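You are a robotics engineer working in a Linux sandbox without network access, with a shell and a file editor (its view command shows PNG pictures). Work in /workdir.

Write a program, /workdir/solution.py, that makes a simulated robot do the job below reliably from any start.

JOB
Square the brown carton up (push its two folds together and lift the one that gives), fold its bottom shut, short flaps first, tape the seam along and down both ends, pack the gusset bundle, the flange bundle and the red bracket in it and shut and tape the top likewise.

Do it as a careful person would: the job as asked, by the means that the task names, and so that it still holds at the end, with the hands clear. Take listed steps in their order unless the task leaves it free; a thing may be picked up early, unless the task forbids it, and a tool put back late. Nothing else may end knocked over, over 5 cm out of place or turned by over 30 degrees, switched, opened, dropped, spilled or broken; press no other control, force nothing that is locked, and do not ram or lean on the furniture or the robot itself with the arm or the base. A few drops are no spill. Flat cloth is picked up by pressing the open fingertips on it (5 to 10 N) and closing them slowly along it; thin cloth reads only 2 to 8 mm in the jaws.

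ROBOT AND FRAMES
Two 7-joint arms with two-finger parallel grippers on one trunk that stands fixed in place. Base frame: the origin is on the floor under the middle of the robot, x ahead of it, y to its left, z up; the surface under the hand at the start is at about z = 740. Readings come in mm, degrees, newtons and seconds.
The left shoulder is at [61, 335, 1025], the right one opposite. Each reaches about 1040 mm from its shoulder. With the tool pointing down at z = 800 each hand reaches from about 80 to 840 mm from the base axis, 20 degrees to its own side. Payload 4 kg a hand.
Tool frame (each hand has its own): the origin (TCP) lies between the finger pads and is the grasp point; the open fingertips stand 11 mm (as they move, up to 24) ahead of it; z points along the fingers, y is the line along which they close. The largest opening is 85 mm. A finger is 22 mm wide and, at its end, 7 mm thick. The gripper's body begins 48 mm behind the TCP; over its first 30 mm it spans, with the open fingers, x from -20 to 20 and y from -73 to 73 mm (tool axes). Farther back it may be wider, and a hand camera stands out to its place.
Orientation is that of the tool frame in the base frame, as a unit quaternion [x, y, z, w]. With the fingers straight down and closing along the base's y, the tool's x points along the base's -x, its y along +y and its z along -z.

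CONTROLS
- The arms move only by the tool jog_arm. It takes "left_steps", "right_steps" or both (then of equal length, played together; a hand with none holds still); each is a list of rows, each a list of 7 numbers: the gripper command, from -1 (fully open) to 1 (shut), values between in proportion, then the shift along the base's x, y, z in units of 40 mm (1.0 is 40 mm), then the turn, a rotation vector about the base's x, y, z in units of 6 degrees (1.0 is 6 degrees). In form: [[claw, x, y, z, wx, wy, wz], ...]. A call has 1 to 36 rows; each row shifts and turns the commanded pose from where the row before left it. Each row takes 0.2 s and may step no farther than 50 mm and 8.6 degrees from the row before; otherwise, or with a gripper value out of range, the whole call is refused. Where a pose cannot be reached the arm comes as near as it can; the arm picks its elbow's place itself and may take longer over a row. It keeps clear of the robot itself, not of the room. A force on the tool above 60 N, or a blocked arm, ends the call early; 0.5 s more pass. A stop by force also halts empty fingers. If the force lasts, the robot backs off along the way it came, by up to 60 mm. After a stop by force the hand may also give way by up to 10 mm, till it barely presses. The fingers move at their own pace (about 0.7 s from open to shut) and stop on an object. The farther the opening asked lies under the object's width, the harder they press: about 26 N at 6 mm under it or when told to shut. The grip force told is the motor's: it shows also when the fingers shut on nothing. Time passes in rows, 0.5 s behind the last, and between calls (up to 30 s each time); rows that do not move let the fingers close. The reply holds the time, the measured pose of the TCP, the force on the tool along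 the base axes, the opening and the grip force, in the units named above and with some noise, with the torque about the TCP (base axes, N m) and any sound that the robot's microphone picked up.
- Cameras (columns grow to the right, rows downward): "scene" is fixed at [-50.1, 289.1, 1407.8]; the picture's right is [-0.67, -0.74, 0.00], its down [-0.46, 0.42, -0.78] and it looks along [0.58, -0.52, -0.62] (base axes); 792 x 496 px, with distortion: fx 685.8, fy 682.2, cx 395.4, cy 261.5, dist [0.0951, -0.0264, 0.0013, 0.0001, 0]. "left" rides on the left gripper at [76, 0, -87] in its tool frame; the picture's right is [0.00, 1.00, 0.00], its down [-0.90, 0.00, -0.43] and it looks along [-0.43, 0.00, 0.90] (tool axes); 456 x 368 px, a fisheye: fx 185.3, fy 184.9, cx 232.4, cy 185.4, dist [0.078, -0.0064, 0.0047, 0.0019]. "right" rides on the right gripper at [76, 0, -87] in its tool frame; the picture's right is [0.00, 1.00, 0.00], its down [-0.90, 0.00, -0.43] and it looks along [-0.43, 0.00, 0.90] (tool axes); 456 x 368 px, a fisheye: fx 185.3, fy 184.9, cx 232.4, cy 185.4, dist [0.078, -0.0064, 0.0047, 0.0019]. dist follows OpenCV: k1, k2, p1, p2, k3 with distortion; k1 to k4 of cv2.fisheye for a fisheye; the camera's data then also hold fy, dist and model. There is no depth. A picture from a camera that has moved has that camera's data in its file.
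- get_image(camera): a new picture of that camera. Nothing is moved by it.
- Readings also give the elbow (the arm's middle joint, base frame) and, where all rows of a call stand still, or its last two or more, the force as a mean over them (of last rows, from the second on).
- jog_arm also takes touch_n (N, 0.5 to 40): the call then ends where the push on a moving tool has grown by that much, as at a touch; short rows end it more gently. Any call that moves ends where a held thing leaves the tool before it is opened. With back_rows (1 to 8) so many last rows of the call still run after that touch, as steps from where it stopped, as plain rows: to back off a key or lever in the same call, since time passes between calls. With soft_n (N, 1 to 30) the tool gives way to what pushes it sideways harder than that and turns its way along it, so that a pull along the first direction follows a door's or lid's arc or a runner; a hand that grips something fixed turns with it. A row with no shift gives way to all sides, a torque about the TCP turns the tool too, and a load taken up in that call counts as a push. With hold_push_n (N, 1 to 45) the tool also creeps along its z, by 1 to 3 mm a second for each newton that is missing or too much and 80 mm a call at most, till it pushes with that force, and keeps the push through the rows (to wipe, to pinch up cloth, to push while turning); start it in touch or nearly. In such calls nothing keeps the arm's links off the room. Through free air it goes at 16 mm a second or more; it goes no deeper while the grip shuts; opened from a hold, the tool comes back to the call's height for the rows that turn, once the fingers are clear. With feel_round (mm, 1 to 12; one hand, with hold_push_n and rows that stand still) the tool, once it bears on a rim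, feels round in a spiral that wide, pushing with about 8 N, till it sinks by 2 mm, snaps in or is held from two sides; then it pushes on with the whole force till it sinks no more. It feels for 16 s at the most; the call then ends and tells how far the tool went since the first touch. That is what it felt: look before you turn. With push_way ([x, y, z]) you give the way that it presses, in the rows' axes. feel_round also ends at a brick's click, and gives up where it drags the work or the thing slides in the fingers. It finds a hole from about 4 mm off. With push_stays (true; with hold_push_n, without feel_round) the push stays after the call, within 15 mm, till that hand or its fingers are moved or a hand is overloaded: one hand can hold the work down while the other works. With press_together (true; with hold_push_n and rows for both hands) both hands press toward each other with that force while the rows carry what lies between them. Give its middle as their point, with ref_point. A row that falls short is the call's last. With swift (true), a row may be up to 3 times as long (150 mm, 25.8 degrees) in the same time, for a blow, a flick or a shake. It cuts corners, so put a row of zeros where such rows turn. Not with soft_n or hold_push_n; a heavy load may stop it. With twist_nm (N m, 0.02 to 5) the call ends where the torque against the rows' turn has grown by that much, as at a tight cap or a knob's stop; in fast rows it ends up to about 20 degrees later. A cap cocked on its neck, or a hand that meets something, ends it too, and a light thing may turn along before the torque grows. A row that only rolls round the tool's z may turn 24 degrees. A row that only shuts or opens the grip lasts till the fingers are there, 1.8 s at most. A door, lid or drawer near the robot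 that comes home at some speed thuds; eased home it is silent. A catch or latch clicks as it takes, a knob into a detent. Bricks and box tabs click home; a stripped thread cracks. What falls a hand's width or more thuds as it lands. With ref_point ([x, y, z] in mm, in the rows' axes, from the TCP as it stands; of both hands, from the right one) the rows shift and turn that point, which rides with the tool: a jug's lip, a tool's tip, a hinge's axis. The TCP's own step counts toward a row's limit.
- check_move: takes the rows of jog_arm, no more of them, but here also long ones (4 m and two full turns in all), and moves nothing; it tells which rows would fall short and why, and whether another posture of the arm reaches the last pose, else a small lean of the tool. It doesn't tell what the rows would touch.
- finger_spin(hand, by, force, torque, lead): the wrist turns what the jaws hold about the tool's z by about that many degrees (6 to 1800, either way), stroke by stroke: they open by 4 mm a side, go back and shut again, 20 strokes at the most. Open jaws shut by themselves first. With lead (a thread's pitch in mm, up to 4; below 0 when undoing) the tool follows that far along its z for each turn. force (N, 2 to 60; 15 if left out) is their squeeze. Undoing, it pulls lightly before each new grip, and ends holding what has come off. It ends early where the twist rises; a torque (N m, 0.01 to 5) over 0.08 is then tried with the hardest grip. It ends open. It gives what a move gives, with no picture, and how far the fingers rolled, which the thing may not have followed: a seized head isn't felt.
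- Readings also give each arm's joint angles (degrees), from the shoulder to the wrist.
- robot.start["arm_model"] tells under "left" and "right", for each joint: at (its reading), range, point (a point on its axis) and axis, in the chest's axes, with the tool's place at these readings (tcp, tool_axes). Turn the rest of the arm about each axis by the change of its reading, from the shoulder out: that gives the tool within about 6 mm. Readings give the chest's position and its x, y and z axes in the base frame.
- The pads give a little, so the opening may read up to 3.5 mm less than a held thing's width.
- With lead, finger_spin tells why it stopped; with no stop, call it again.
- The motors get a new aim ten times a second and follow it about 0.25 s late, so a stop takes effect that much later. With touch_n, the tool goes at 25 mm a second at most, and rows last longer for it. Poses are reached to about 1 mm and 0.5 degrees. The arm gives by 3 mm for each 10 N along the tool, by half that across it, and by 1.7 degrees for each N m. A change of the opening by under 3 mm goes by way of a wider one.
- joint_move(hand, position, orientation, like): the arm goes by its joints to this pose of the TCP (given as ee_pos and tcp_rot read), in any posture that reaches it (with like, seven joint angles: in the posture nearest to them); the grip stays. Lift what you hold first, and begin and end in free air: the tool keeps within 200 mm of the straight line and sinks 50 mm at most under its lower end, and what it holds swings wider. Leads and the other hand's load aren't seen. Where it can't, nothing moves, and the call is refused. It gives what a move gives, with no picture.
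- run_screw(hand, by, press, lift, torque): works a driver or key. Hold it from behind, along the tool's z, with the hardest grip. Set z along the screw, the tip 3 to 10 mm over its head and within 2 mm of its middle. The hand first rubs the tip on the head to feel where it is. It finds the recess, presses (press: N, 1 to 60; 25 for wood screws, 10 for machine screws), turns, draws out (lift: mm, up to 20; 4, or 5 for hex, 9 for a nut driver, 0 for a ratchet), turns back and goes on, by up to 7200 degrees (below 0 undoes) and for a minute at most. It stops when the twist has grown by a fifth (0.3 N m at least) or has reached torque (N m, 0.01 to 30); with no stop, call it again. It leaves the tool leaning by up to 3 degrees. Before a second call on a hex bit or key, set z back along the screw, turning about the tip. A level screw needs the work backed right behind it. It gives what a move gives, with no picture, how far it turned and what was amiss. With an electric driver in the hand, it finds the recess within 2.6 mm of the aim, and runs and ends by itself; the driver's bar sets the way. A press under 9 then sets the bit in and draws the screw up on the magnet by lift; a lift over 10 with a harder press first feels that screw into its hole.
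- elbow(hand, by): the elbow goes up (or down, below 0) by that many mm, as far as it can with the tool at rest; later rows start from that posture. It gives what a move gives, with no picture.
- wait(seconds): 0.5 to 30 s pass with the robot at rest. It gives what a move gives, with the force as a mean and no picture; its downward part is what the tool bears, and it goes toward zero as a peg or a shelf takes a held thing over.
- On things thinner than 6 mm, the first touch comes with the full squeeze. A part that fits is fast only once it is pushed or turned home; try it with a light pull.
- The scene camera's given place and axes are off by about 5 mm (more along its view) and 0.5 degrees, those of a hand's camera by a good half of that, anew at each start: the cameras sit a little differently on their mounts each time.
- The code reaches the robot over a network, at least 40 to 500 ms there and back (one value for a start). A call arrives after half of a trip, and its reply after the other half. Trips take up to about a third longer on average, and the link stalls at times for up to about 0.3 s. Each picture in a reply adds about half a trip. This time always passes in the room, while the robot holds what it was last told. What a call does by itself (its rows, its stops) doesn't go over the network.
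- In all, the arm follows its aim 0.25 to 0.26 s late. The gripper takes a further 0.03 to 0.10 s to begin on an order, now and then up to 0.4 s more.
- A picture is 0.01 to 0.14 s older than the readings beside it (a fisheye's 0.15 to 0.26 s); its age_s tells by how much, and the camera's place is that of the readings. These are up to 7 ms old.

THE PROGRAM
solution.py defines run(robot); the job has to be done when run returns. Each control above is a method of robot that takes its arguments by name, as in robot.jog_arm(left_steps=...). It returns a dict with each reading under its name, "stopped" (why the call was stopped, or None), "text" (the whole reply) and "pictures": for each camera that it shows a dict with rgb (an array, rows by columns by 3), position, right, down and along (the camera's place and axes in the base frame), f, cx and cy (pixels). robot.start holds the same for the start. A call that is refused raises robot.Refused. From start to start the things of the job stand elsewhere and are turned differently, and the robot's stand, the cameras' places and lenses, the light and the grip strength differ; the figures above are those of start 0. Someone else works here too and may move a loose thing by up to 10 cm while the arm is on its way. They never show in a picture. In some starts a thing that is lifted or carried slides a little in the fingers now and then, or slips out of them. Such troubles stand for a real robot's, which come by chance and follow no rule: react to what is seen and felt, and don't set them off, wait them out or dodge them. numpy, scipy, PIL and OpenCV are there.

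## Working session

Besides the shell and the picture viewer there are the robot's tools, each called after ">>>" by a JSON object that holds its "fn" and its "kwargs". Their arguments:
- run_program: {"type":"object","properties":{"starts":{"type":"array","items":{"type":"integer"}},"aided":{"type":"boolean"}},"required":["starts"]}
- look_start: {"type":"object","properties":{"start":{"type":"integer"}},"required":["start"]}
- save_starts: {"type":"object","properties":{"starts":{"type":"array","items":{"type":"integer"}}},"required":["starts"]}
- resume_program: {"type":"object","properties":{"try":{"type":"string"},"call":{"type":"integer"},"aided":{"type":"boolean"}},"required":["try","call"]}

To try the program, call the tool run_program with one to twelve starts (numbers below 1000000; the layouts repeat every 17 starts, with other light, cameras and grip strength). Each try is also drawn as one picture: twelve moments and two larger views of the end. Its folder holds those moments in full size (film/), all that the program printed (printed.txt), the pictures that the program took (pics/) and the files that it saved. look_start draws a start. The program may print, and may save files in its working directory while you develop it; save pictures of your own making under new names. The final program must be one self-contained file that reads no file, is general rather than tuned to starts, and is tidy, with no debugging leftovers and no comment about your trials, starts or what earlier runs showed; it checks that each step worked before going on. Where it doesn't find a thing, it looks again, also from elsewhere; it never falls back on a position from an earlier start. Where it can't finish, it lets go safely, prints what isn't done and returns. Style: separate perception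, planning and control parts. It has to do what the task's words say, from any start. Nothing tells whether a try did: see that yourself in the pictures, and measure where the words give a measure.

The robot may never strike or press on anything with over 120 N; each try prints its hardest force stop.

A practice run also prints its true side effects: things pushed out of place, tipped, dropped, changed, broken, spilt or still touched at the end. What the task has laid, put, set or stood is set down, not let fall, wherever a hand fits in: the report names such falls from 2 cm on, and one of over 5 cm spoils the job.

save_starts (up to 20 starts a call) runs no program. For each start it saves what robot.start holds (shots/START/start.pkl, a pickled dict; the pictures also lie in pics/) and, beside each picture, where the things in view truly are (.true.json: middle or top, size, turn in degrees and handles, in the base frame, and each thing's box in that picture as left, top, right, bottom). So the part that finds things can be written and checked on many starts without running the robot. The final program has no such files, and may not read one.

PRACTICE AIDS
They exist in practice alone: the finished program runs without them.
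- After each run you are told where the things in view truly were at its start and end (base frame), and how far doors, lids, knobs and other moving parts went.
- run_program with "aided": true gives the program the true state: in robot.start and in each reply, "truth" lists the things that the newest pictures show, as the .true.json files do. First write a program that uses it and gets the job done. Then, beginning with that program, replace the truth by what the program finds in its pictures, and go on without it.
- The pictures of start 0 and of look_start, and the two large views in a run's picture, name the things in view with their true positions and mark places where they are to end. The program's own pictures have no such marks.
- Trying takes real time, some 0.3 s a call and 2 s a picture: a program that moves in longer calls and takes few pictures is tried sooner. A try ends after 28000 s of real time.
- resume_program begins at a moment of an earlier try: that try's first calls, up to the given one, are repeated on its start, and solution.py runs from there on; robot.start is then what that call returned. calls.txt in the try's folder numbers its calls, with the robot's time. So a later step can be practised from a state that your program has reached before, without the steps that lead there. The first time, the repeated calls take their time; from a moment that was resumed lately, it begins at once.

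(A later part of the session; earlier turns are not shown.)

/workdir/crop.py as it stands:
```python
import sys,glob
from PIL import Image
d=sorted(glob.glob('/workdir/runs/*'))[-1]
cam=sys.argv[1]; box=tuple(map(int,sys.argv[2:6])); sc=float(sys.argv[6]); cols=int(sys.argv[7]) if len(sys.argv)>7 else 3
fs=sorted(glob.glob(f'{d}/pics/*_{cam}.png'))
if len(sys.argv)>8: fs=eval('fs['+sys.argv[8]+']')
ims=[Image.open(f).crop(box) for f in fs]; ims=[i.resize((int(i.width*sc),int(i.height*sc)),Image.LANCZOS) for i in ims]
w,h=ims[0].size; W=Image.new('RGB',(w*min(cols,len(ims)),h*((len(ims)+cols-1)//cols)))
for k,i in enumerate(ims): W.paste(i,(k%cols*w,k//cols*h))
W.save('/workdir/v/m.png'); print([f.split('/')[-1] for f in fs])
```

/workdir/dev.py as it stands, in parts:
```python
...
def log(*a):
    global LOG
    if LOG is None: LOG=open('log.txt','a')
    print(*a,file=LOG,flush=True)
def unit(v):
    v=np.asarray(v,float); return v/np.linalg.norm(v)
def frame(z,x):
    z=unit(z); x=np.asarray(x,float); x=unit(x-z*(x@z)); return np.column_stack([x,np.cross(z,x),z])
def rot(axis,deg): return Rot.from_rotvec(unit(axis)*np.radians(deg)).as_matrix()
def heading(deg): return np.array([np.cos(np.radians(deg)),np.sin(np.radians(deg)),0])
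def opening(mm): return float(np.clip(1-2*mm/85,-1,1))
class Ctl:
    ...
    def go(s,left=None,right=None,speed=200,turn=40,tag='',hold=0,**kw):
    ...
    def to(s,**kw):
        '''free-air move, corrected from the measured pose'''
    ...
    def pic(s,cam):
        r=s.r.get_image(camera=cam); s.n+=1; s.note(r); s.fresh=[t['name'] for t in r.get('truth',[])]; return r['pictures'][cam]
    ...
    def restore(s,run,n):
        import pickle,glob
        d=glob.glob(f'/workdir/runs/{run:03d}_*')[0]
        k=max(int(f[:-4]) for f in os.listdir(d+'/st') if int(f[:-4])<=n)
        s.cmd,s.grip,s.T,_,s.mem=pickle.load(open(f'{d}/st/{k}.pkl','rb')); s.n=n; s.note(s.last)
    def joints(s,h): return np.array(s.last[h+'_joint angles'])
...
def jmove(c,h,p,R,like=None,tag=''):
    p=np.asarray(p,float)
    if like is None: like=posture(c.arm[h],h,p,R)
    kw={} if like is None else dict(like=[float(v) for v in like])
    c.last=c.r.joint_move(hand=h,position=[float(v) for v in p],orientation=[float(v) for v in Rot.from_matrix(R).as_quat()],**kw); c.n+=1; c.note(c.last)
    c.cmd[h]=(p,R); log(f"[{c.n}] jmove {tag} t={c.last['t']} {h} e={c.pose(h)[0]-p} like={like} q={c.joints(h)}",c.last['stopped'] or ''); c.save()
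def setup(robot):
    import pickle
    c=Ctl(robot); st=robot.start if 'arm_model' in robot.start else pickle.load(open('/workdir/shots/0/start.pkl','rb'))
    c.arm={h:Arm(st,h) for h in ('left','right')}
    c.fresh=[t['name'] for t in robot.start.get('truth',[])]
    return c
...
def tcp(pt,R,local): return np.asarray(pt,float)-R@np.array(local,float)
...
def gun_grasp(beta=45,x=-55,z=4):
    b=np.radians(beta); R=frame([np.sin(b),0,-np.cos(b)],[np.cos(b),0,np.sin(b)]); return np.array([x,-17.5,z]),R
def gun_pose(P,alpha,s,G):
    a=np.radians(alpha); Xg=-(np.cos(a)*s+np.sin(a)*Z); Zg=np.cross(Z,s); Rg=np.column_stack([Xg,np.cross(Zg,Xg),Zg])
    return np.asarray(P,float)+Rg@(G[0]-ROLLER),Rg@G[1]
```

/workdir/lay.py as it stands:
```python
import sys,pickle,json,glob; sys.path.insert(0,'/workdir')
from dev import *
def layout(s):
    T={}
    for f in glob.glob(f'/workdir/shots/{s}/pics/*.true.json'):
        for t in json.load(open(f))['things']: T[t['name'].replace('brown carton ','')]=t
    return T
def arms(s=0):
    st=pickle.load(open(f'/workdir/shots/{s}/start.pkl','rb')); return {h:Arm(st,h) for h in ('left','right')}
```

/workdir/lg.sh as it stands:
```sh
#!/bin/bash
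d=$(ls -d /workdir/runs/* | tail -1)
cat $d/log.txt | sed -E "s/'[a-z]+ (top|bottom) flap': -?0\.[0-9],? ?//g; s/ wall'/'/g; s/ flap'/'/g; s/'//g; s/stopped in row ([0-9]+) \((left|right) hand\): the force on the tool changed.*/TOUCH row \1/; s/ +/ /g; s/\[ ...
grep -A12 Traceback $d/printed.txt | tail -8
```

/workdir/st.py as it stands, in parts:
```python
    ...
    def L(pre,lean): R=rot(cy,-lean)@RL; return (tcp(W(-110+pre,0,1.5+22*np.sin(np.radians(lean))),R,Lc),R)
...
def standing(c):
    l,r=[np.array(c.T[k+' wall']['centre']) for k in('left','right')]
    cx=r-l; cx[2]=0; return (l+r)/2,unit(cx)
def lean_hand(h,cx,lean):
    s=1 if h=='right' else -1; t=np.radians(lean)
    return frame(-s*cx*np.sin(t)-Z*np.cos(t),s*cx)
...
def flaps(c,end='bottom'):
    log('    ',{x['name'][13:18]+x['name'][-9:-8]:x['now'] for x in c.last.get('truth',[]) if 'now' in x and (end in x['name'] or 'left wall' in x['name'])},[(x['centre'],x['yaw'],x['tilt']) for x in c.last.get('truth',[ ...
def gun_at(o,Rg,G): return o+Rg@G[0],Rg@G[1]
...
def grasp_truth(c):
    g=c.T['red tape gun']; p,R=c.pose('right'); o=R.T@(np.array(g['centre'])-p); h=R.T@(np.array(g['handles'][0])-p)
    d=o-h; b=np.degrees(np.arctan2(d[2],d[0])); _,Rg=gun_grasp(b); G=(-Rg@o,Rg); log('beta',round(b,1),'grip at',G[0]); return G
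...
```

>>> {"fn": "run_program", "kwargs": {"starts": [14], "aided": true}}

```text
start 14: the program ran to its end; ended at 55 s after 29 calls; force stops 0; side effects: pc gun is still touched; picture: runs/033_start14/film.png
truly, at the start (base frame, mm): brown carton middle [488.0, -124.0, 742.0], turned -75.0 degrees; gusset bundle middle [370.0, 203.0, 754.0], turned -87.0 degrees; brown carton inside top [448.0, -134.0, 818.0], turned -75.0 degrees; flange bundle middle [465.0, 207.0, 757.0], turned -87.0 degrees; red bracket middle [560.0, 212.0, 763.0], turned -87.0 degrees; green goods tray middle [465.0, 207.0, 745.0], turned -87.0 degrees; brown carton left wall middle [479.0, -90.0, 748.0], turned to 2.0 degrees (shut 90.0, open 0.0); brown carton back wall middle [527.0, -268.0, 751.0], turned to 178.0 degrees (shut 90.0, open 0.0); brown carton front top flap middle [572.0, -101.0, 742.0], turned to 0.0 degrees (shut 90.0, open 0.0); brown carton left top flap middle [559.0, -68.0, 748.0], turned to 0.0 degrees (shut 90.0, open 0.0); brown carton back top flap middle [611.0, -246.0, 751.0], turned to 0.0 degrees (shut 90.0, open 0.0); brown carton front bottom flap middle [405.0, -146.0, 742.0], turned to 0.0 degrees (shut 90.0, open 0.0); brown carton left bottom flap middle [400.0, -111.0, 748.0], turned to 0.0 degrees (shut 90.0, open 0.0); brown carton back bottom flap middle [444.0, -291.0, 751.0], turned to 0.0 degrees (shut 90.0, open 0.0); carton leaflet middle [836.0, -70.0, 873.0], turned -83.0 degrees; red tape gun middle [482.0, -471.0, 769.0], turned -6.0 degrees
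truly, at the end (base frame, mm): brown carton middle [488.0, -124.0, 742.0], turned -75.0 degrees; gusset bundle middle [370.0, 203.0, 754.0], turned -87.0 degrees; brown carton inside top [448.0, -134.0, 818.0], turned -75.0 degrees; flange bundle middle [465.0, 207.0, 757.0], turned -87.0 degrees; red bracket middle [560.0, 212.0, 763.0], turned -87.0 degrees; red tape gun middle [469.0, -504.0, 878.0], turned 90.0 degrees; black hose middle [408.0, -795.0, 744.0]; green goods tray middle [465.0, 207.0, 745.0], turned -87.0 degrees; black plug middle [543.0, -845.0, 749.0], turned -90.0 degrees; yellow plug middle [543.0, -925.0, 749.0], turned -90.0 degrees; brown carton right bottom flap middle [457.0, -324.0, 744.0], turned to -0.0 degrees (shut 90.0, open 0.0); brown carton right wall middle [536.0, -302.0, 744.0], turned to 2.0 degrees (shut 90.0, open 0.0); brown carton back bottom flap middle [444.0, -291.0, 751.0], turned to 0.4 degrees (shut 90.0, open 0.0); brown carton back wall middle [527.0, -268.0, 751.0], turned to 178.0 degrees (shut 90.0, open 0.0); brown carton left top flap middle [559.0, -68.0, 748.0], turned to 0.0 degrees (shut 90.0, open 0.0); brown carton right top flap middle [616.0, -281.0, 744.0], turned to -0.0 degrees (shut 90.0, open 0.0)
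truly, parts that move: brown carton left wall turns from 90 (shut) to 0 (open) degrees: 2 at the start, 2 to 2 on the way, 2 at the end; brown carton back wall turns from 90 (shut) to 0 (open) degrees: 178 at the start, 178 to 178 on the way, 178 at the end; brown carton front top flap turns from 90 (shut) to 0 (open) degrees: 0 at the start, 0 to 0 on the way, 0 at the end; brown carton left top flap turns from 90 (shut) to 0 (open) degrees: 0 at the start, 0 to 0 on the way, 0 at the end; brown carton back top flap turns from 90 (shut) to 0 (open) degrees: 0 at the start, 0 to 0 on the way, 0 at the end; brown carton front bottom flap turns from 90 (shut) to 0 (open) degrees: 0 at the start, 0 to 0 on the way, 0 at the end; brown carton left bottom flap turns from 90 (shut) to 0 (open) degrees: 0 at the start, 0 to 0 on the way, 0 at the end; brown carton back bottom flap turns from 90 (shut) to 0 (open) degrees: 0 at the start, 0 to 0.4 on the way, 0.4 at the end
```

```bash
cd /workdir && ./lg.sh 200 | tail -50 | sed -E 's/t=[0-9.]+ \| //; s/p=\[[^]]*\] //; s/ M l=.*//' | cut -c1-150;  python3 crop.py right 0 0 456 368 1 4 -2:
```

```text
[1] jmove t=6.6 right e=[0. 0.4 -0.5] like=[-35.8 17.6 -7.1 94.4 2.3 68.2 28.1] q=[-35. 17.6 -6. 94.4 1.8 68.2 28.6] 
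{name: red tape gun, centre: [482.0, -471.0, 769.0], size: [307.0, 125.0, 58.0], yaw: -6.0, tilt: 0, foot_top_z: [740.0, 798.0], handles: [[387.0, -47
[3] r e=[-0.3 0.5 2. ] er=0.2 F=[0.3 -0.1 0.7] M=[-0.02, 0.01, 0.0] op=50.3 gf=0.1 
[4] r e=[0.2 -0. 0.1] er=0.2 F=[0.1 -0.5 0.5] M=[0.0, 0.02, 0.02] op=50.3 gf=0.1 
[5] grip r e=[0.1 -0. 0. ] er=0.2 F=[-0.2 0.4 -0.1] M=[-0.05, 0.02, 0.03] op=22.2 gf=1.7 
[6] pivot r e=[0.8 1.5 -1. ] er=0.4 F=[-0.4 0.7 -1.4] M=[-0.13, 0.0, 0.03] op=23.3 gf=3.7 
beta 22.9 grip at [-113.5 -18. 4. ]
[7] pivot r e=[1.3 0.4 -0.7] er=0.1 F=[-1.5 0.7 -2.1] M=[-0.13, 0.06, 0.03] op=23.3 gf=4.0 
beta 34.5 grip at [-115.5 -17.2 7. ]
[8] pivot r e=[-0.2 1.1 0. ] er=0.1 F=[0.8 1. -2.3] M=[-0.17, 0.05, -0.01] op=23.3 gf=4.0 
beta 46.3 grip at [-119.2 -16.2 9.1]
[9] pivot r e=[-1.4 1.8 -1.1] er=0.2 F=[0.3 -0.1 -3. ] M=[-0.16, 0.1, -0.06] op=22.7 gf=5.2 
beta 57.4 grip at [-122.5 -15.7 11.2]
[10] pivot r e=[-0.7 0.2 -0.6] er=0.3 F=[0.6 -0.2 -2.7] M=[-0.09, 0.06, 0.04] op=22.7 gf=4.7 
beta 69.2 grip at [-125.6 -16.2 9.3]
[11] pivot r e=[-0.8 0.4 1. ] er=0.2 F=[1. -0.2 -2.3] M=[-0.14, 0.08, 0.01] op=22.3 gf=4.7 
beta 79.2 grip at [-127.3 -15.2 9.4]
[12] pivot r e=[0.3 1.2 0.8] er=0.2 F=[0.4 -0.3 -2.9] M=[-0.16, 0.06, 0.02] op=22.6 gf=4.6 
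beta 88.4 grip at [-128.8 -15.2 6.9]
[13] pivot r e=[-1.1 -0.7 0.8] er=0.3 F=[-1.2 0. -1.1] M=[-0.17, 0.09, 0.02] op=22.6 gf=4.1 
beta 93.6 grip at [-128.8 -16.2 6. ]
[14] butt r e=[-0.8 0.8 1.7] er=0.5 F=[-0.9 0.2 1. ] M=[-0.17, -0.06, 0.0] op=22.6 gf=4.7 
beta 91.1 grip at [-128.1 -13.2 6.6]
[15] butt r e=[-0.6 -0.2 1. ] er=0.5 F=[-0.7 0.1 -0.2] M=[-0.19, -0.06, -0.04] op=22.9 gf=4.9 
beta 87.8 grip at [-128.5 -11.9 7.7]
[16] tight r e=[-0.7 -0.7 1.1] er=0.3 F=[0. -0.4 -1.3] M=[-0.38, -0.08, -0.06] op=22.8 gf=18.7 
[18] r e=[-1.5 0.2 -0.2] er=0.5 F=[-0.6 -0.1 -3.9] M=[-0.04, 0.2, -0.02] op=21.9 gf=18.2 
beta 94.1 grip at [-128.3 -16.4 5.7]
[19] r e=[-0. -0.7 -3.7] er=0.4 F=[0.1 -0.3 -3.4] M=[-0.59, -0.03, -0.03] op=21.9 gf=18.6 
[20] r e=[-0.4 1.1 1.3] er=0.1 F=[-0.7 1. -3.7] M=[-0.58, -0.04, 0.0] op=21.9 gf=18.2 
[-67.8 79. -58.8 33.8 0.6 117.2 25.2]
[21] 755 r e=[-0.2 0.2 3.4] er=0.6 F=[0.6 1.9 -3.1] M=[-0.3, -0.02, 0.04] op=21.9 gf=18.1 
[22] 745 r e=[-0.1 1.1 2.4] er=1.8 F=[0.7 -1.1 2.5] M=[0.8, 0.01, -0.07] op=21.9 gf=18.6 
[23] 735 r e=[-0.8 1.2 4.5] er=2.2 F=[0.7 -0.7 3.1] M=[1.02, 0.02, -0.01] op=23.3 gf=20.5 
[24] 725 r e=[-0.4 1.7 4.5] er=2.4 F=[-0.2 -1.1 3.4] M=[1.1, 0.01, -0.01] op=24.6 gf=19.5 
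[25] 715 r e=[-0.8 1. 4.7] er=2.4 F=[-0.2 -1.1 3.1] M=[1.16, 0.04, 0.03] op=26.9 gf=19.8 
[26] 705 r e=[-0.2 1.4 3.9] er=2.6 F=[-0.6 -0.5 4. ] M=[1.16, 0.08, 0.01] op=28.8 gf=19.0 
[27] 695 r e=[-0.6 1.7 5.5] er=2.6 F=[-0.7 -0.8 3.4] M=[1.19, 0.12, 0.04] op=30.1 gf=19.0 
[29] 770 r e=[-0.8 -0.5 3.9] er=0.4 F=[0. 0.1 -4.3] M=[-0.59, -0.03, 0.0] op=22.2 gf=18.5 
beta 94.4 grip at [-132.2 -16. 4.5]
['021_right.png', '036_right.png']
```

```bash
cd /workdir && cat > sweep.py <<'E'
from st import *
def feas(p,R,h='right',sw=np.radians(np.arange(-10,91,10))):
    side=1 if h=='left' else -1
    sh=np.array([60,335*side,1025.]); w=p-R[:,2]*309.5; v=w-sh; D=np.linalg.norm(v); u=v/D
    if not 150<D<734: return D,np.full(len(sw),999.)
    a=(421**2-314**2+D*D)/(2*D); r=np.sqrt(max(421**2-a*a,0)); up=unit(Z-u*u[2]); out=side*np.cross(up,u)
    e=sh+u*a+r*(np.cos(sw)[:,None]*up+np.sin(sw)[:,None]*out)
    return D,np.degrees(np.arccos((w-e)@R[:,2]/314))
def path(o,s,G,top,a0=88,a1=80,a2=40):
    P=[(o-s*135+Z*(top-50),a0),(o-s*126+Z*top,a0),(o-s*105+Z*(top+12),a0),(o+Z*(top+12),a1),(o+s*110+Z*(top+12),55),(o+s*126+Z*top,a2),(o+s*126+Z*(top-50),a2),(o+s*140+Z*(top-50),a2+15)]
    return [gun_pose(p,a,s,G) for p,a in P]
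if __name__=='__main__':
  for beta in (25,35,45,50):
    G=gun_grasp(beta,-50,3); res=[]
    for th in range(-170,-120,5):
      for x in range(380,500,20):
        for y in range(-300,-90,20):
            F=[feas(*q) for top in (914,844) for q in path(np.array([x,y,0.]),heading(th),G,top)]
            D=np.array([f[0] for f in F]); J=np.array([f[1] for f in F])
            Jb=J.min(1).max(); k=J[1].argmin()
            res.append((min((D.min()-245)/3,(730-D.max())/2,117-Jb),th,x,y,D.min().round(),D.max().round(),Jb.round(),k*10-10,J[1,1].round()))
    res.sort(reverse=True); print(beta)
    for r in res[:5]: print('  ',np.array(r))
E
python3 sweep.py; python3 - <<'E'
from lay import *
for s in range(17):
    T=layout(s); t=T['green goods tray']; ex=heading(t['yaw']); ey=np.cross(Z,ex); o=np.array(t['centre'])
    C=np.array([o+a*70*ex+b*150*ey for a in(-1,1) for b in(-1,1)])
    l=T.get('carton leaflet'); L=np.zeros((2,3))
    if l: ex=heading(l['yaw']); ey=np.cross(Z,ex); o=np.array(l['centre']); L=np.array([o+a*210*ex-96*ey for a in(-1,1)])
    g=T.get('red tape gun'); c=T['brown carton']
    print(s,'carton',c['centre'][:2],c['yaw'],'tray x',C[:,0].min().round(),C[:,0].max().round(),'ymin',C[C[:,1].argmin(),:2].round(),'leaf',L[:,:2].round().ravel(),'gun',g and (g['centre'][:2],g['yaw']))
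E
```

```text
25
   [  27.9 -165.   380.  -300.   334.   610.    89.    70.   110. ]
   [  27. -155.  380. -240.  333.  620.   90.   70.  110.]
   [  26.7 -150.   380.  -200.   327.   628.    90.    70.   110. ]
   [  26.3 -160.   380.  -280.   343.   616.    91.    70.   111. ]
   [  26.3 -160.   400.  -260.   329.   630.    91.    70.   110. ]
35
   [  25.6 -160.   380.  -280.   323.   619.    91.    60.   107. ]
   [  24. -150.  380. -220.  323.  631.   93.   60.  108.]
   [  24. -155.  380. -260.  332.  625.   93.   60.  108.]
   [  23.8 -165.   400.  -300.   316.   630.    92.    60.   107. ]
   [  23.3 -165.   380.  -300.   315.   613.    90.    60.   106. ]
45
   [  22.9 -160.   380.  -300.   322.   623.    94.    50.   105. ]
   [  22.1 -150.   380.  -240.   319.   633.    95.    50.   105. ]
   [  21.9 -155.   380.  -260.   311.   625.    93.    50.   104. ]
   [  21.7 -155.   380.  -280.   330.   628.    95.    50.   106. ]
   [  21.7 -145.   380.  -200.   311.   642.    95.    50.   105. ]
50
   [  22.1 -160.   380.  -300.   311.   623.    94.    50.   102. ]
   [  22. -155.  380. -280.  319.  627.   95.   50.  103.]
   [  21.1 -160.   400.  -300.   311.   639.    96.    50.   104. ]
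   [  21. -150.  380. -240.  308.  632.   95.   50.  103.]
   [  20.7 -150.   380.  -260.   327.   632.    96.    50.   104. ]
0 carton [462.0, -197.0] -69.0 tray x 431.0 745.0 ymin [728. -12.] leaf [ 685.  -71.  714. -490.] gun None
1 carton [365.0, -205.0] -97.0 tray x 255.0 557.0 ymin [257. -65.] leaf [0. 0. 0. 0.] gun ([452.0, -542.0], -12.0)
2 carton [411.0, -141.0] -89.0 tray x 406.0 720.0 ymin [501.  21.] leaf [0. 0. 0. 0.] gun ([526.0, -538.0], -27.0)Traceback (most recent call last):
  File "<stdin>", line 7, in <module>
KeyError: 'brown carton'
```

```bash
cd /workdir && python3 - <<'E'
from sweep import *
G=gun_grasp(47,-50,3)
for th in range(-150,-105,10):
  for x in (380,410,440):
    row=[]
    for y in (-280,-240,-200,-160,-120):
            F=[feas(*q) for top in (914,844) for q in path(np.array([x,y,0.]),heading(th),G,top)]
            D=np.array([f[0] for f in F]); J=np.array([f[1] for f in F])
            row.append(f"{D.min():.0f}-{D.max():.0f} J{J.min(1).max():.0f}/{J[:,1].max():.0f}")
    print(th,x,' | '.join(row))
from lay import *
for s in range(17):
    T=layout(s); out=[s]
    c=T.get('brown carton'); out+=['C',c and (c['centre'][:2],c['yaw'])]
    t=T.get('green goods tray')
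    if t:
        ex=heading(t['yaw']); ey=np.cross(Z,ex); o=np.array(t['centre']); C=np.array([o+a*70*ex+b*150*ey for a in(-1,1) for b in(-1,1)]); C=C[C[:,1].argsort()]
        out+=['tray',C[0,:2].round(),C[1,:2].round()]
    l=T.get('carton leaflet')
    if l: ex=heading(l['yaw']); ey=np.cross(Z,ex); o=np.array(l['centre']); out+=['leaf',np.array([o+a*210*ex-96*ey for a in(-1,1)])[:,:2].round().ravel()]
    g=T.get('red tape gun'); out+=['gun',g and (g['centre'][:2],g['yaw'])]
    print(' '.join(map(str,out)).replace('.0','').replace('.',''))
E
```

```text
-150 380 354-635 J98/108 | 315-632 J95/107 | 277-632 J92/105 | 239-635 J89/102 | 202-640 J88/99
-150 410 360-661 J102/111 | 322-659 J99/108 | 285-659 J96/105 | 248-661 J94/103 | 213-666 J92/101
-150 440 368-688 J107/114 | 331-685 J104/111 | 295-685 J102/109 | 260-688 J100/107 | 227-693 J98/105
-140 380 406-646 J104/113 | 372-647 J101/110 | 336-649 J99/108 | 300-654 J97/106 | 266-662 J95/104
-140 410 420-673 J108/116 | 384-673 J106/113 | 349-676 J104/111 | 315-681 J102/109 | 282-688 J101/108
-140 440 432-700 J115/120 | 397-700 J112/118 | 363-702 J110/116 | 331-707 J109/115 | 300-714 J109/114
-130 380 456-654 J109/117 | 425-657 J107/115 | 395-663 J105/113 | 363-670 J104/112 | 332-680 J103/111
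-130 410 473-681 J114/121 | 444-684 J112/119 | 412-689 J111/117 | 381-696 J110/116 | 351-706 J110/116
-130 440 492-708 J121/125 | 461-711 J119/124 | 430-715 J119/123 | 400-723 J119/123 | 373-732 J123/125
-120 380 503-659 J114/120 | 475-664 J112/119 | 450-672 J111/118 | 424-682 J110/117 | 397-695 J111/117
-120 410 523-685 J119/125 | 497-690 J118/123 | 472-698 J117/122 | 445-708 J117/122 | 419-720 J120/123
-120 440 544-712 J126/130 | 519-717 J126/129 | 494-724 J127/130 | 467-734 J132/133 | 443-745 J999/999
-110 380 547-659 J122/126 | 523-667 J117/123 | 500-678 J116/122 | 480-690 J116/122 | 460-705 J118/123
-110 410 570-685 J124/128 | 546-693 J122/127 | 524-703 J122/127 | 505-715 J124/128 | 485-730 J129/131
-110 440 593-711 J130/133 | 570-719 J130/133 | 549-729 J133/135 | 531-741 J999/999 | 510-755 J999/999
0 C ([462, -197], -69) tray [728 -12] [431  25] leaf [ 685  -71  714 -490] gun None
1 C ([365, -205], -97) tray [257 -65] [557 -59] gun ([452, -542], -12)
2 C ([411, -141], -89) tray [501  21] [406 123] gun ([526, -538], -27)
3 C None tray [341  29] [641  35] leaf [ 596    7  610 -413] gun ([470, -516], -5)
4 C ([424, -170], -66) tray [369  35] [299 157] leaf [ 726  -15  683 -433] gun ([476, -529], -8)
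5 C None tray [440   1] [338  96] gun None
6 C None tray [462 -62] [345  14] gun None
7 C ([493, -79], -66) tray [724  80] [436 163] gun None
8 C None tray [473 -33] [611 -14] gun ([498, -612], 10)
9 C None tray [464  54] [573 142] gun None
10 C ([458, -94], -76) tray [712  53] [412  74] leaf [ 640  -42  677 -461] gun ([450, -487], 13)
11 C ([533, -166], -83) tray [603 -36] [463 -29] leaf [ 751  -61  671 -473] gun ([469, -629], 17)
12 C ([366, -110], -75) tray [392  71] [690 102] leaf [ 715   20  571 -375] gun ([484, -625], 1)
13 C ([414, -178], -90) tray [509 -43] [613  50] gun ([482, -628], 21)
14 C ([488, -124], -75) tray [319 129] [618 145] leaf [ 715  127  766 -290] gun ([482, -471], -6)
15 C ([440, -180], -90) tray [400 -28] [322  88] gun ([480, -595], 0)
16 C ([396, -166], -109) tray [735 122] [435 122] leaf [ 655   67  618 -352] gun ([482, -547], -14)
```

```bash
cd /workdir && cat > solution.py <<'E'
import sys; sys.path.insert(0,'/workdir')
from st import *
def run(robot):
    c=setup(robot); c.strict=False
    R=frame(-Z,X); jmove(c,'right',np.array([420,-540,1000.]),R); c.pic('right')
    g=c.T['red tape gun']; o=np.array(g['centre'],float); Rg=rot(Z,g['yaw']); x=-48
    p,R=gun_at(o,Rg,gun_grasp(24,x,4))
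    c.to(right=(p-R[:,2]*70,R,opening(45))); c.go(right=(p,R),speed=60,hold=2); log(c.joints('right'))
    c.go(right=(p,R,1),hold=4,tag='grip'); c.pic('right'); G=grasp_truth(c)
    tip=np.array([152,-50,-29.]); T=o+Rg@tip
    for k in (20,40,55):
        Ra=Rg@rot(Y,k); c.go(right=gun_at(T-Ra@tip,Ra,G),speed=80,turn=25,hold=2,tag='pitch'); grasp_truth(c)
    c.go(right=(c.cmd['right'][0]+Z*70,),speed=100); G=grasp_truth(c); log(c.joints('right'))
    s=heading(-135); P=np.array([500,-430,830.]); c.to(right=gun_pose(P,70,s,G),speed=120,turn=25); log(c.joints('right')); c.pic('right')
    def pry():
        P[2]=800; c.to(right=gun_pose(P,30,s,G),speed=120,turn=25); log(c.joints('right'))
        for z in (750,745,740,735,725,715,770):
            P[2]=z; c.go(right=gun_pose(P,30,s,G),speed=30,hold=4,tag=str(z))
        grasp_truth(c)
    pry()
E
```

```text
(no output)
```

>>> {"fn": "run_program", "kwargs": {"starts": [14], "aided": true}}

```text
start 14: the program ran to its end; ended at 38 s after 24 calls; force stops 0; side effects: pc gun is still touched; picture: runs/034_start14/film.png
truly, at the start (base frame, mm): brown carton middle [488.0, -124.0, 742.0], turned -75.0 degrees; gusset bundle middle [370.0, 203.0, 754.0], turned -87.0 degrees; brown carton inside top [448.0, -134.0, 818.0], turned -75.0 degrees; flange bundle middle [465.0, 207.0, 757.0], turned -87.0 degrees; red bracket middle [560.0, 212.0, 763.0], turned -87.0 degrees; green goods tray middle [465.0, 207.0, 745.0], turned -87.0 degrees; brown carton left wall middle [479.0, -90.0, 748.0], turned to 2.0 degrees (shut 90.0, open 0.0); brown carton back wall middle [527.0, -268.0, 751.0], turned to 178.0 degrees (shut 90.0, open 0.0); brown carton front top flap middle [572.0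, -101.0, 742.0], turned to 0.0 degrees (shut 90.0, open 0.0); brown carton left top flap middle [559.0, -68.0, 748.0], turned to 0.0 degrees (shut 90.0, open 0.0); brown carton back top flap middle [611.0, -246.0, 751.0], turned to 0.0 degrees (shut 90.0, open 0.0); brown carton front bottom flap middle [405.0, -146.0, 742.0], turned to 0.0 degrees (shut 90.0, open 0.0); brown carton left bottom flap middle [400.0, -111.0, 748.0], turned to 0.0 degrees (shut 90.0, open 0.0); brown carton back bottom flap middle [444.0, -291.0, 751.0], turned to 0.0 degrees (shut 90.0, open 0.0); carton leaflet middle [836.0, -70.0, 873.0], turned -83.0 degrees; red tape gun middle [482.0, -471.0, 769.0], turned -6.0 degrees
truly, at the end (base frame, mm): brown carton middle [488.0, -124.0, 742.0], turned -75.0 degrees; gusset bundle middle [370.0, 203.0, 754.0], turned -87.0 degrees; brown carton inside top [448.0, -134.0, 818.0], turned -75.0 degrees; flange bundle middle [465.0, 207.0, 757.0], turned -87.0 degrees; red bracket middle [560.0, 212.0, 763.0], turned -87.0 degrees; red tape gun middle [448.0, -501.0, 879.0], turned 41.0 degrees; green goods tray middle [465.0, 207.0, 745.0], turned -87.0 degrees; black plug middle [543.0, -745.0, 749.0], turned -90.0 degrees; brown carton back bottom flap middle [444.0, -291.0, 751.0], turned to 0.0 degrees (shut 90.0, open 0.0); black hose middle [408.0, -795.0, 744.0]; brown carton right wall middle [536.0, -302.0, 744.0], turned to 2.0 degrees (shut 90.0, open 0.0); brown carton back wall middle [527.0, -268.0, 751.0], turned to 178.0 degrees (shut 90.0, open 0.0); brown carton right top flap middle [616.0, -281.0, 744.0], turned to -0.0 degrees (shut 90.0, open 0.0); brown carton back top flap middle [611.0, -246.0, 751.0], turned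 to 0.0 degrees (shut 90.0, open 0.0); brown carton left top flap middle [559.0, -68.0, 748.0], turned to 0.0 degrees (shut 90.0, open 0.0); brown carton front bottom flap middle [405.0, -146.0, 742.0], turned to 0.0 degrees (shut 90.0, open 0.0)
truly, parts that move: brown carton left wall turns from 90 (shut) to 0 (open) degrees: 2 at the start, 2 to 2 on the way, 2 at the end; brown carton back wall turns from 90 (shut) to 0 (open) degrees: 178 at the start, 178 to 178 on the way, 178 at the end; brown carton front top flap turns from 90 (shut) to 0 (open) degrees: 0 at the start, 0 to 0 on the way, 0 at the end; brown carton left top flap turns from 90 (shut) to 0 (open) degrees: 0 at the start, 0 to 0 on the way, 0 at the end; brown carton back top flap turns from 90 (shut) to 0 (open) degrees: 0 at the start, 0 to 0 on the way, 0 at the end; brown carton front bottom flap turns from 90 (shut) to 0 (open) degrees: 0 at the start, 0 to 0 on the way, 0 at the end; brown carton left bottom flap turns from 90 (shut) to 0 (open) degrees: 0 at the start, 0 to 0 on the way, 0 at the end; brown carton back bottom flap turns from 90 (shut) to 0 (open) degrees: 0 at the start, 0 to 0 on the way, 0 at the end
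```

```bash
cd /workdir && ./lg.sh 200 | tail -50 | sed -E 's/t=[0-9.]+ \| //; s/p=\[[^]]*\] //; s/ M l=.*//' | cut -c1-170;  python3 crop.py right 0 0 456 368 1.3 4 -2:
```

```text
[1] jmove t=6.6 right e=[0. 0.4 -0.5] like=[-35.8 17.6 -7.1 94.4 2.3 68.2 28.1] q=[-35. 17.6 -6. 94.4 1.8 68.2 28.6] 
[3] r e=[-0.6 0. 1.7] er=0.0 F=[0.3 -0.1 0.7] M=[-0.02, 0.01, 0.0] op=45.5 gf=0.1 
[4] r e=[-0.8 0.3 -0.8] er=0.0 F=[0.1 -0.5 0.5] M=[0.0, 0.02, 0.02] op=45.5 gf=0.1 
[-48.8 39.1 -25.6 136.8 -20.4 -16.3 46.3]
[5] grip r e=[-0.7 0.2 -0.6] er=0.0 F=[-0.3 -0.2 1.1] M=[-0.06, -0.06, -0.01] op=22.2 gf=21.2 
beta 24.0 grip at [-48.8 -17.4 3.4]
[7] pitch r e=[-0.1 -1.1 -1.8] er=0.2 F=[0.4 -0.4 -3.8] M=[-0.13, 0.08, 0.02] op=22.2 gf=20.1 
beta 24.0 grip at [-49. -17.4 3.7]
[8] pitch r e=[0.5 -0.2 1.2] er=0.3 F=[0.6 0.2 -1.5] M=[-0.1, -0.04, 0.02] op=22.2 gf=21.0 
beta 26.0 grip at [-50. -17.3 3.4]
[9] pitch r e=[-0.6 0.4 0.1] er=0.4 F=[0.2 -0.7 -3.1] M=[-0.16, 0.07, 0.0] op=22.2 gf=21.1 
beta 27.1 grip at [-49.9 -17.2 3.2]
[10] r e=[-1.5 0.9 -11.6] er=0.4 F=[-1.2 0.6 -3.4] M=[-0.08, 0.17, 0.03] op=22.2 gf=20.4 right hand out of reach, approached as far as the arm can: row 4 (row 4: joint 6
beta 27.7 grip at [-50.2 -17.5 3.3]
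[-11.8 56.1 14.5 36.5 -3.9 117.9 16.4]
[11] r e=[62.6 -36.7 -40. ] er=48.8 F=[0.2 0.4 -3.7] M=[-0.04, 0.13, 0.01] op=22.2 gf=20.7 RESYNC right hand out of reach, approached as far as the arm can: row 1 (row 
[12] r e=[61.6 -36.5 -39.8] er=48.6 F=[-0.2 0.2 -4.2] M=[-0.07, 0.15, 0.02] op=22.2 gf=21.1 RESYNC right hand out of reach, approached as far as the arm can: row 1 (row
[13] r e=[60.6 -35.7 -40.4] er=48.2 F=[0. 0.6 -3.7] M=[-0.07, 0.17, 0.0] op=22.2 gf=20.9 RESYNC right hand out of reach, approached as far as the arm can: row 1 (row 1:
[-14.5 55.5 6.9 37.4 0.1 117.5 13.1]
[15] r e=[77.8 22.7 32.3] er=37.0 F=[-0.2 -0.4 -2.1] M=[-0.21, 0.13, 0.01] op=22.2 gf=20.4 RESYNC right hand out of reach, approached as far as the arm can: row 7 (row 
[16] r e=[62.5 19.1 26.5] er=29.8 F=[-1. -0.1 -4.7] M=[-0.19, 0.19, -0.03] op=22.2 gf=20.9 RESYNC right hand out of reach, approached as far as the arm can: row 2 (row 
[17] r e=[55.9 15.9 24.9] er=26.9 F=[-0.3 -0.1 -4. ] M=[-0.2, 0.14, 0.0] op=22.2 gf=20.7 RESYNC right hand out of reach, approached as far as the arm can: row 1 (row 1:
[-48.1 62.3 -30.1 49.5 -2.2 117.4 14. ]
[18] 750 r e=[33.7 6.4 42. ] er=15.3 F=[0.1 0.2 -4.2] M=[-0.21, 0.2, -0.01] op=22.2 gf=20.8 RESYNC right hand out of reach, approached as far as the arm can: row 8 (row
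[19] 745 r e=[23.2 4.7 32.3] er=10.9 F=[0.5 0.5 -4.1] M=[-0.23, 0.19, 0.0] op=22.2 gf=20.6 RESYNC right hand out of reach, approached as far as the arm can: row 4 (row 
[20] 740 r e=[18. 2.3 29. ] er=8.2 F=[0.1 0. -3.6] M=[-0.24, 0.18, 0.0] op=22.2 gf=21.2 RESYNC right hand out of reach, approached as far as the arm can: row 3 (row 3: 
[21] 735 r e=[15.2 1.9 28.2] er=6.9 F=[-0.2 0.8 -1.8] M=[-0.04, 0.02, 0.0] op=22.2 gf=20.7 right hand out of reach, approached as far as the arm can: row 2 (row 2: join
[22] 725 r e=[14.6 1.3 30.3] er=5.9 F=[-0.7 -0.7 4.6] M=[0.63, -0.46, 0.01] op=22.5 gf=20.8 
[23] 715 r e=[15.1 1.3 29.4] er=6.1 F=[0.1 0.4 4.8] M=[0.68, -0.55, 0.07] op=24.1 gf=20.5 
[24] 770 r e=[15.6 -0.7 -0.4] er=7.8 F=[0.4 0.6 -2.2] M=[-0.23, 0.21, -0.01] op=21.9 gf=21.1 right hand out of reach, approached as far as the arm can: row 6 (row 6: jo
beta 29.2 grip at [-51.3 -17.1 2.3]
['008_right.png', '017_right.png']
```

View /workdir/v/m.png

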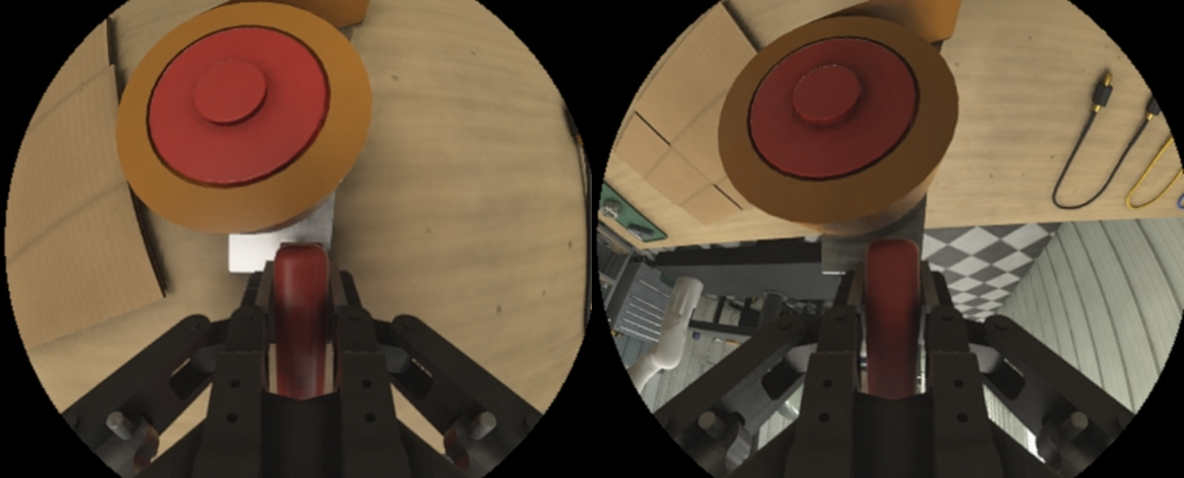

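```bash
cd /workdir && cat >> st.py <<'E'
def end_hands(o,cx,half,z,lean=8,g=55):
    out={}
    for h,s in (('left',-1),('right',1)):
        R=lean_hand(h,cx,lean); out[h]=(tcp(o+s*cx*half+Z*z,R,[-11,0,21]),R,opening(g))
    return out
def stack(L): return {h:[w[h] for w in L] for h in L[0]}
def turn_carton(c,o,th0,o1,th1):
    cx=heading(th0)
    c.to(**end_hands(o,cx,135,130)); c.to(**end_hands(o,cx,128,15))
    c.go(**end_hands(o,cx,111,15),speed=30,hold=3,tag='squeeze')
    n=6
    c.go(**stack([end_hands(o+(o1-o)*k/n,heading(th0+(th1-th0)*k/n),111,16) for k in range(1,n+1)]),speed=60,turn=20,hold=3,tag='turn'); log(c.joints('left'),c.joints('right'))
    cx=heading(th1)
    c.go(**end_hands(o1,cx,128,15),speed=40,hold=2); c.to(**end_hands(o1,cx,128,15)); c.to(**end_hands(o1,cx,125,130))
def take_gun(c,x=-48,b0=20,b1=50,med=20):
    g=c.T['red tape gun']; o=np.array(g['centre'],float); Rg=rot(Z,g['yaw'])
    p,R=gun_at(o,Rg,gun_grasp(b0,x,4))
    c.to(right=(p+Z*220,R,opening(45))); c.to(right=(p-R[:,2]*60,R)); c.go(right=(p,R),speed=60,hold=2); log(c.joints('right'))
    c.go(right=(p,R,opening(med)),hold=4,tag='grip'); grasp_truth(c)
    tip=np.array([152,-50,-29.]); T=o+Rg@tip
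    for k in (10,20,30,38):
        Ra=Rg@rot(Y,k); c.go(right=(gun_at(T-Ra@tip,Ra,gun_grasp(b0,x,4))[0],R),speed=60,hold=2,tag='droop'); grasp_truth(c)
    c.go(right=(None,None,1),hold=4,tag='tight'); c.pic('right'); G=grasp_truth(c); log(c.joints('right'))
    return G
E
cat > solution.py <<'E'
import sys; sys.path.insert(0,'/workdir')
from st import *
def run(robot):
    c=setup(robot); c.restore(21,88)
    o,cx=standing(c); log(o,cx)
    turn_carton(c,o,-91,np.array([412,-215,864.]),-148)
    c.go(left=(np.array([430,50,1080.]),),right=(np.array([400,-400,1060.]),),hold=2); c.pic('scene'); flaps(c); log(standing(c),c.joints('left'),c.joints('right'))
    R=frame(-Z,X); jmove(c,'right',np.array([420,-520,1020.]),R); c.pic('right')
    G=take_gun(c)
E
```

```text
(no output)
```

>>> {"fn": "resume_program", "kwargs": {"try": "021_start10", "call": 88, "aided": true}}

```text
start 10: the program ran to its end; ended at 256 s after 21 calls; force stops 0; side effects: pc gun is still touched; picture: runs/035_start10/film.png
truly, at the start (base frame, mm): brown carton middle [458.0, -94.0, 742.0], turned -76.0 degrees; gusset bundle middle [661.0, 126.0, 754.0], turned 86.0 degrees; brown carton inside top [417.0, -104.0, 818.0], turned -76.0 degrees; flange bundle middle [567.0, 133.0, 757.0], turned 86.0 degrees; red bracket middle [472.0, 140.0, 763.0], turned 86.0 degrees; brown carton back wall middle [494.0, -240.0, 751.0], turned to 178.0 degrees (shut 90.0, open 0.0); brown carton back bottom flap middle [410.0, -260.0, 751.0], turned to 0.0 degrees (shut 90.0, open 0.0); green goods tray middle [567.0, 133.0, 745.0], turned 86.0 degrees; brown carton back top flap middle [577.0, -219.0, 751.0], turned to 0.0 degrees (shut 90.0, open 0.0); brown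 carton front bottom flap middle [374.0, -115.0, 742.0], turned to 0.0 degrees (shut 90.0, open 0.0); carton leaflet middle [754.0, -243.0, 873.0], turned -85.0 degrees; brown carton left wall middle [449.0, -60.0, 748.0], turned to 2.0 degrees (shut 90.0, open 0.0); brown carton front top flap middle [542.0, -74.0, 742.0], turned to 0.0 degrees (shut 90.0, open 0.0); brown carton left bottom flap middle [369.0, -80.0, 748.0], turned to 0.0 degrees (shut 90.0, open 0.0); red tape gun middle [450.0, -487.0, 769.0], turned 13.0 degrees; brown carton left top flap middle [530.0, -40.0, 748.0], turned to 0.0 degrees (shut 90.0, open 0.0)
truly, at the end (base frame, mm): brown carton middle [372.0, -150.0, 864.0], turned -148.0 degrees; gusset bundle middle [661.0, 126.0, 754.0], turned 86.0 degrees; flange bundle middle [567.0, 133.0, 757.0], turned 86.0 degrees; red bracket middle [472.0, 140.0, 763.0], turned 86.0 degrees; red tape gun middle [510.0, -472.0, 861.0], turned 13.0 degrees; brown carton back wall middle [454.0, -280.0, 864.0], turned to 89.4 degrees (shut 90.0, open 0.0); brown carton back top flap middle [453.0, -279.0, 778.0], turned to 0.8 degrees (shut 90.0, open 0.0); brown carton back bottom flap middle [438.0, -254.0, 935.0], turned to 53.3 degrees (shut 90.0, open 0.0); brown carton front bottom flap middle [388.0, -176.0, 935.0], turned to 53.3 degrees (shut 90.0, open 0.0); brown carton right wall middle [317.0, -273.0, 864.0], turned to 90.6 degrees (shut 90.0, open 0.0); brown carton right bottom flap middle [349.0, -253.0, 904.0], turned to 95.8 degrees (shut 90.0, open 0.0); brown carton left bottom flap middle [476.0, -177.0, 904.0], turned to 95.7 degrees (shut 90.0, open 0.0); brown carton right top flap middle [317.0, -273.0, 782.0], turned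 to -0.0 degrees (shut 90.0, open 0.0); brown carton left wall middle [508.0, -157.0, 864.0], turned to 90.6 degrees (shut 90.0, open 0.0); black plug middle [493.0, -795.0, 749.0], turned -90.0 degrees; brown carton left top flap middle [508.0, -157.0, 782.0], turned to -0.0 degrees (shut 90.0, open 0.0)
truly, parts that move: brown carton back wall turns from 90 (shut) to 0 (open) degrees: 178 at the start, 45 to 178 on the way, 89.4 at the end; brown carton back bottom flap turns from 90 (shut) to 0 (open) degrees: 0 at the start, 0 to 90.5 on the way, 53.3 at the end; brown carton back top flap turns from 90 (shut) to 0 (open) degrees: 0 at the start, -0.3 to 1.1 on the way, 0.8 at the end; brown carton front bottom flap turns from 90 (shut) to 0 (open) degrees: 0 at the start, 0 to 90.5 on the way, 53.3 at the end; brown carton left wall turns from 90 (shut) to 0 (open) degrees: 2 at the start, 2 to 135 on the way, 90.6 at the end; brown carton front top flap turns from 90 (shut) to 0 (open) degrees: 0 at the start, 0 to 1.9 on the way, 0.4 at the end; brown carton left bottom flap turns from 90 (shut) to 0 (open) degrees: 0 at the start, 0 to 167.4 on the way, 95.7 at the end; brown carton left top flap turns from 90 (shut) to 0 (open) degrees: 0 at the start, 0 to 0 on the way, -0 at the end
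```

```bash
cd /workdir && ./lg.sh 300 | tail -50 | sed -E 's/t=[0-9.]+ \| //; s/p=\[[^]]*\] //g; s/ M l=.*//' | cut -c1-200
```

```text
[456.5 -142.5 864. ] [-0. -1. 0.]
[89] l e=[0.6 1.1 -0.6] er=0.2 F=[-0.1 0.3 0.4] M=[0.01, -0.03, -0.03] op=55.1 gf=0.0 | r e=[1.8 -0.9 0.2] er=0.3 F=[0. -0.7 0.3] M=[-0.02, 0.0, -0.01] op=55.4 gf=0.0 
[90] l e=[-0.5 -0.3 -1.3] er=0.2 F=[0.6 0.5 -0.1] M=[0.0, -0.01, 0.03] op=55.1 gf=0.0 | r e=[0.6 -2.6 1. ] er=0.3 F=[0.3 0.2 0.2] M=[0.01, 0.01, 0.01] op=55.4 gf=0.1 
[91] squeeze l e=[-0.1 1.3 0.7] er=0.4 F=[-0.3 3.2 1.6] M=[0.04, 0.05, -0.03] op=55.1 gf=0.5 | r e=[0.2 -3.3 0.1] er=0.1 F=[-0.8 -4. 0. ] M=[-0.06, -0.02, 0.0] op=55.6 gf=0.1 
[92] turn l e=[2.8 2.6 -0.5] er=0.8 F=[3.9 2.9 0. ] M=[0.1, -0.06, -0.01] op=55.1 gf=0.2 | r e=[-0.8 0. -0.5] er=0.6 F=[-4.1 -3.4 0.3] M=[-0.04, 0.06, -0.01] op=55.4 gf=0.3 
[30.7 66. -51.5 35.5 38.1 90.5 -90.2] [12.3 1.2 5.6 138.6 -6.3 33.7 -149.3]
[93] l e=[0.1 0.1 -0.4] er=0.5 F=[0.7 0.3 -0.4] M=[-0.01, -0.01, 0.02] op=55.1 gf=0.1 | r e=[0.8 -0.1 0.2] er=0.3 F=[-0.1 1. 0.6] M=[0.01, 0.01, -0.01] op=55.4 gf=0.1 
[94] l e=[0.1 0. -0.2] er=0.4 F=[0.1 0.4 0.2] M=[0.02, 0.02, 0.02] op=55.1 gf=0.0 | r e=[0.7 -0.1 0.2] er=0.3 F=[0.1 -0.3 0.1] M=[0.02, -0.04, -0.02] op=55.4 gf=0.1 
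[95] l e=[-0.1 2.7 0. ] er=0.3 F=[0.1 -0.4 0.2] M=[0.0, -0.01, -0.01] op=55.1 gf=0.1 | r e=[2.1 -0.3 -0.1] er=0.3 F=[0.1 -0.1 -0.5] M=[-0.02, -0.02, -0.02] op=55.4 gf=0.0 
[96] l e=[0.7 -1. -0.3] er=0.4 F=[0.3 -0.6 0.4] M=[-0.02, -0.01, 0.0] op=55.1 gf=0.1 | r e=[1. -0.3 -0.3] er=0.4 F=[-0.1 -0.6 0.5] M=[-0.01, 0.0, 0.01] op=55.4 gf=0.1 
 {back t: 53.3, rightt: 95.8, frontt: 53.3, left t: 95.7, left l: 90.6} [([372.0, -150.0, 864.0], -148.0, 90)]
(array([412.5, -215. , 864. ]), array([-0.9, -0.5, 0. ])) [-3.2 49.1 -90.6 69. 43.2 102.4 -104.9] [2.1 1.5 20.1 103.2 -7.2 70.5 -127.6]
[98] jmove t=239.2 right e=[-0.2 0.3 0.3] like=[-31.7 15.3 -4.9 93.6 1.4 71.2 26.6] q=[-30.3 15.2 -3. 93.6 0.8 71.3 27.3] 
[100] r e=[-0.2 1.1 0.1] er=0.2 F=[-0.5 -0.1 0.5] M=[0.0, -0.01, 0.0] op=44.9 gf=0.0 
[101] r e=[1.1 1.1 1.9] er=0.1 F=[-0.2 1.3 0.5] M=[-0.01, 0.03, -0.03] op=44.9 gf=0.0 
[102] r e=[0.4 -0.6 1. ] er=0.3 F=[0. 0.9 0.6] M=[0.03, 0.02, 0.02] op=44.9 gf=0.0 
[-58.7 38.2 -24.3 129.7 -29.9 2.8 83.7]
[103] grip r e=[0.3 -0.4 0.9] er=0.3 F=[0.1 1. -0.6] M=[0.01, 0.0, 0.04] op=22.1 gf=11.1 
beta 20.1 grip at [-47.8 -17.8 4.9]
[104] droop r e=[-0.2 0.3 -0. ] er=0.4 F=[-0.1 -0.9 -3.3] M=[-0.14, -0.01, 0.01] op=22.1 gf=10.1 
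beta 31.1 grip at [-51.2 -16.9 3.4]
[105] droop r e=[-0.8 -0.3 0.3] er=0.2 F=[0.6 -1.3 -2.8] M=[-0.14, 0.01, -0.04] op=22.1 gf=10.3 
beta 40.5 grip at [-54. -17.1 4. ]
[106] droop r e=[-1.4 -0.6 0.2] er=0.1 F=[0.4 0.1 -3.5] M=[-0.18, 0.25, -0.03] op=22.1 gf=10.3 
beta 47.4 grip at [-55.5 -17.2 2.6]
[107] droop r e=[-1.8 0.1 0.3] er=0.2 F=[0.4 0.4 -4.5] M=[-0.12, 0.23, -0.06] op=22.1 gf=10.1 
beta 48.1 grip at [-55.5 -17.1 2.6]
[108] tight r e=[-1.6 0.6 0.4] er=0.2 F=[-0.3 -0.7 -4.1] M=[-0.14, 0.26, 0.0] op=22.1 gf=34.4 
beta 47.9 grip at [-56.3 -17.5 2.5]
[-39.8 21.8 -9. 117.2 -22.8 28.7 64. ]
```

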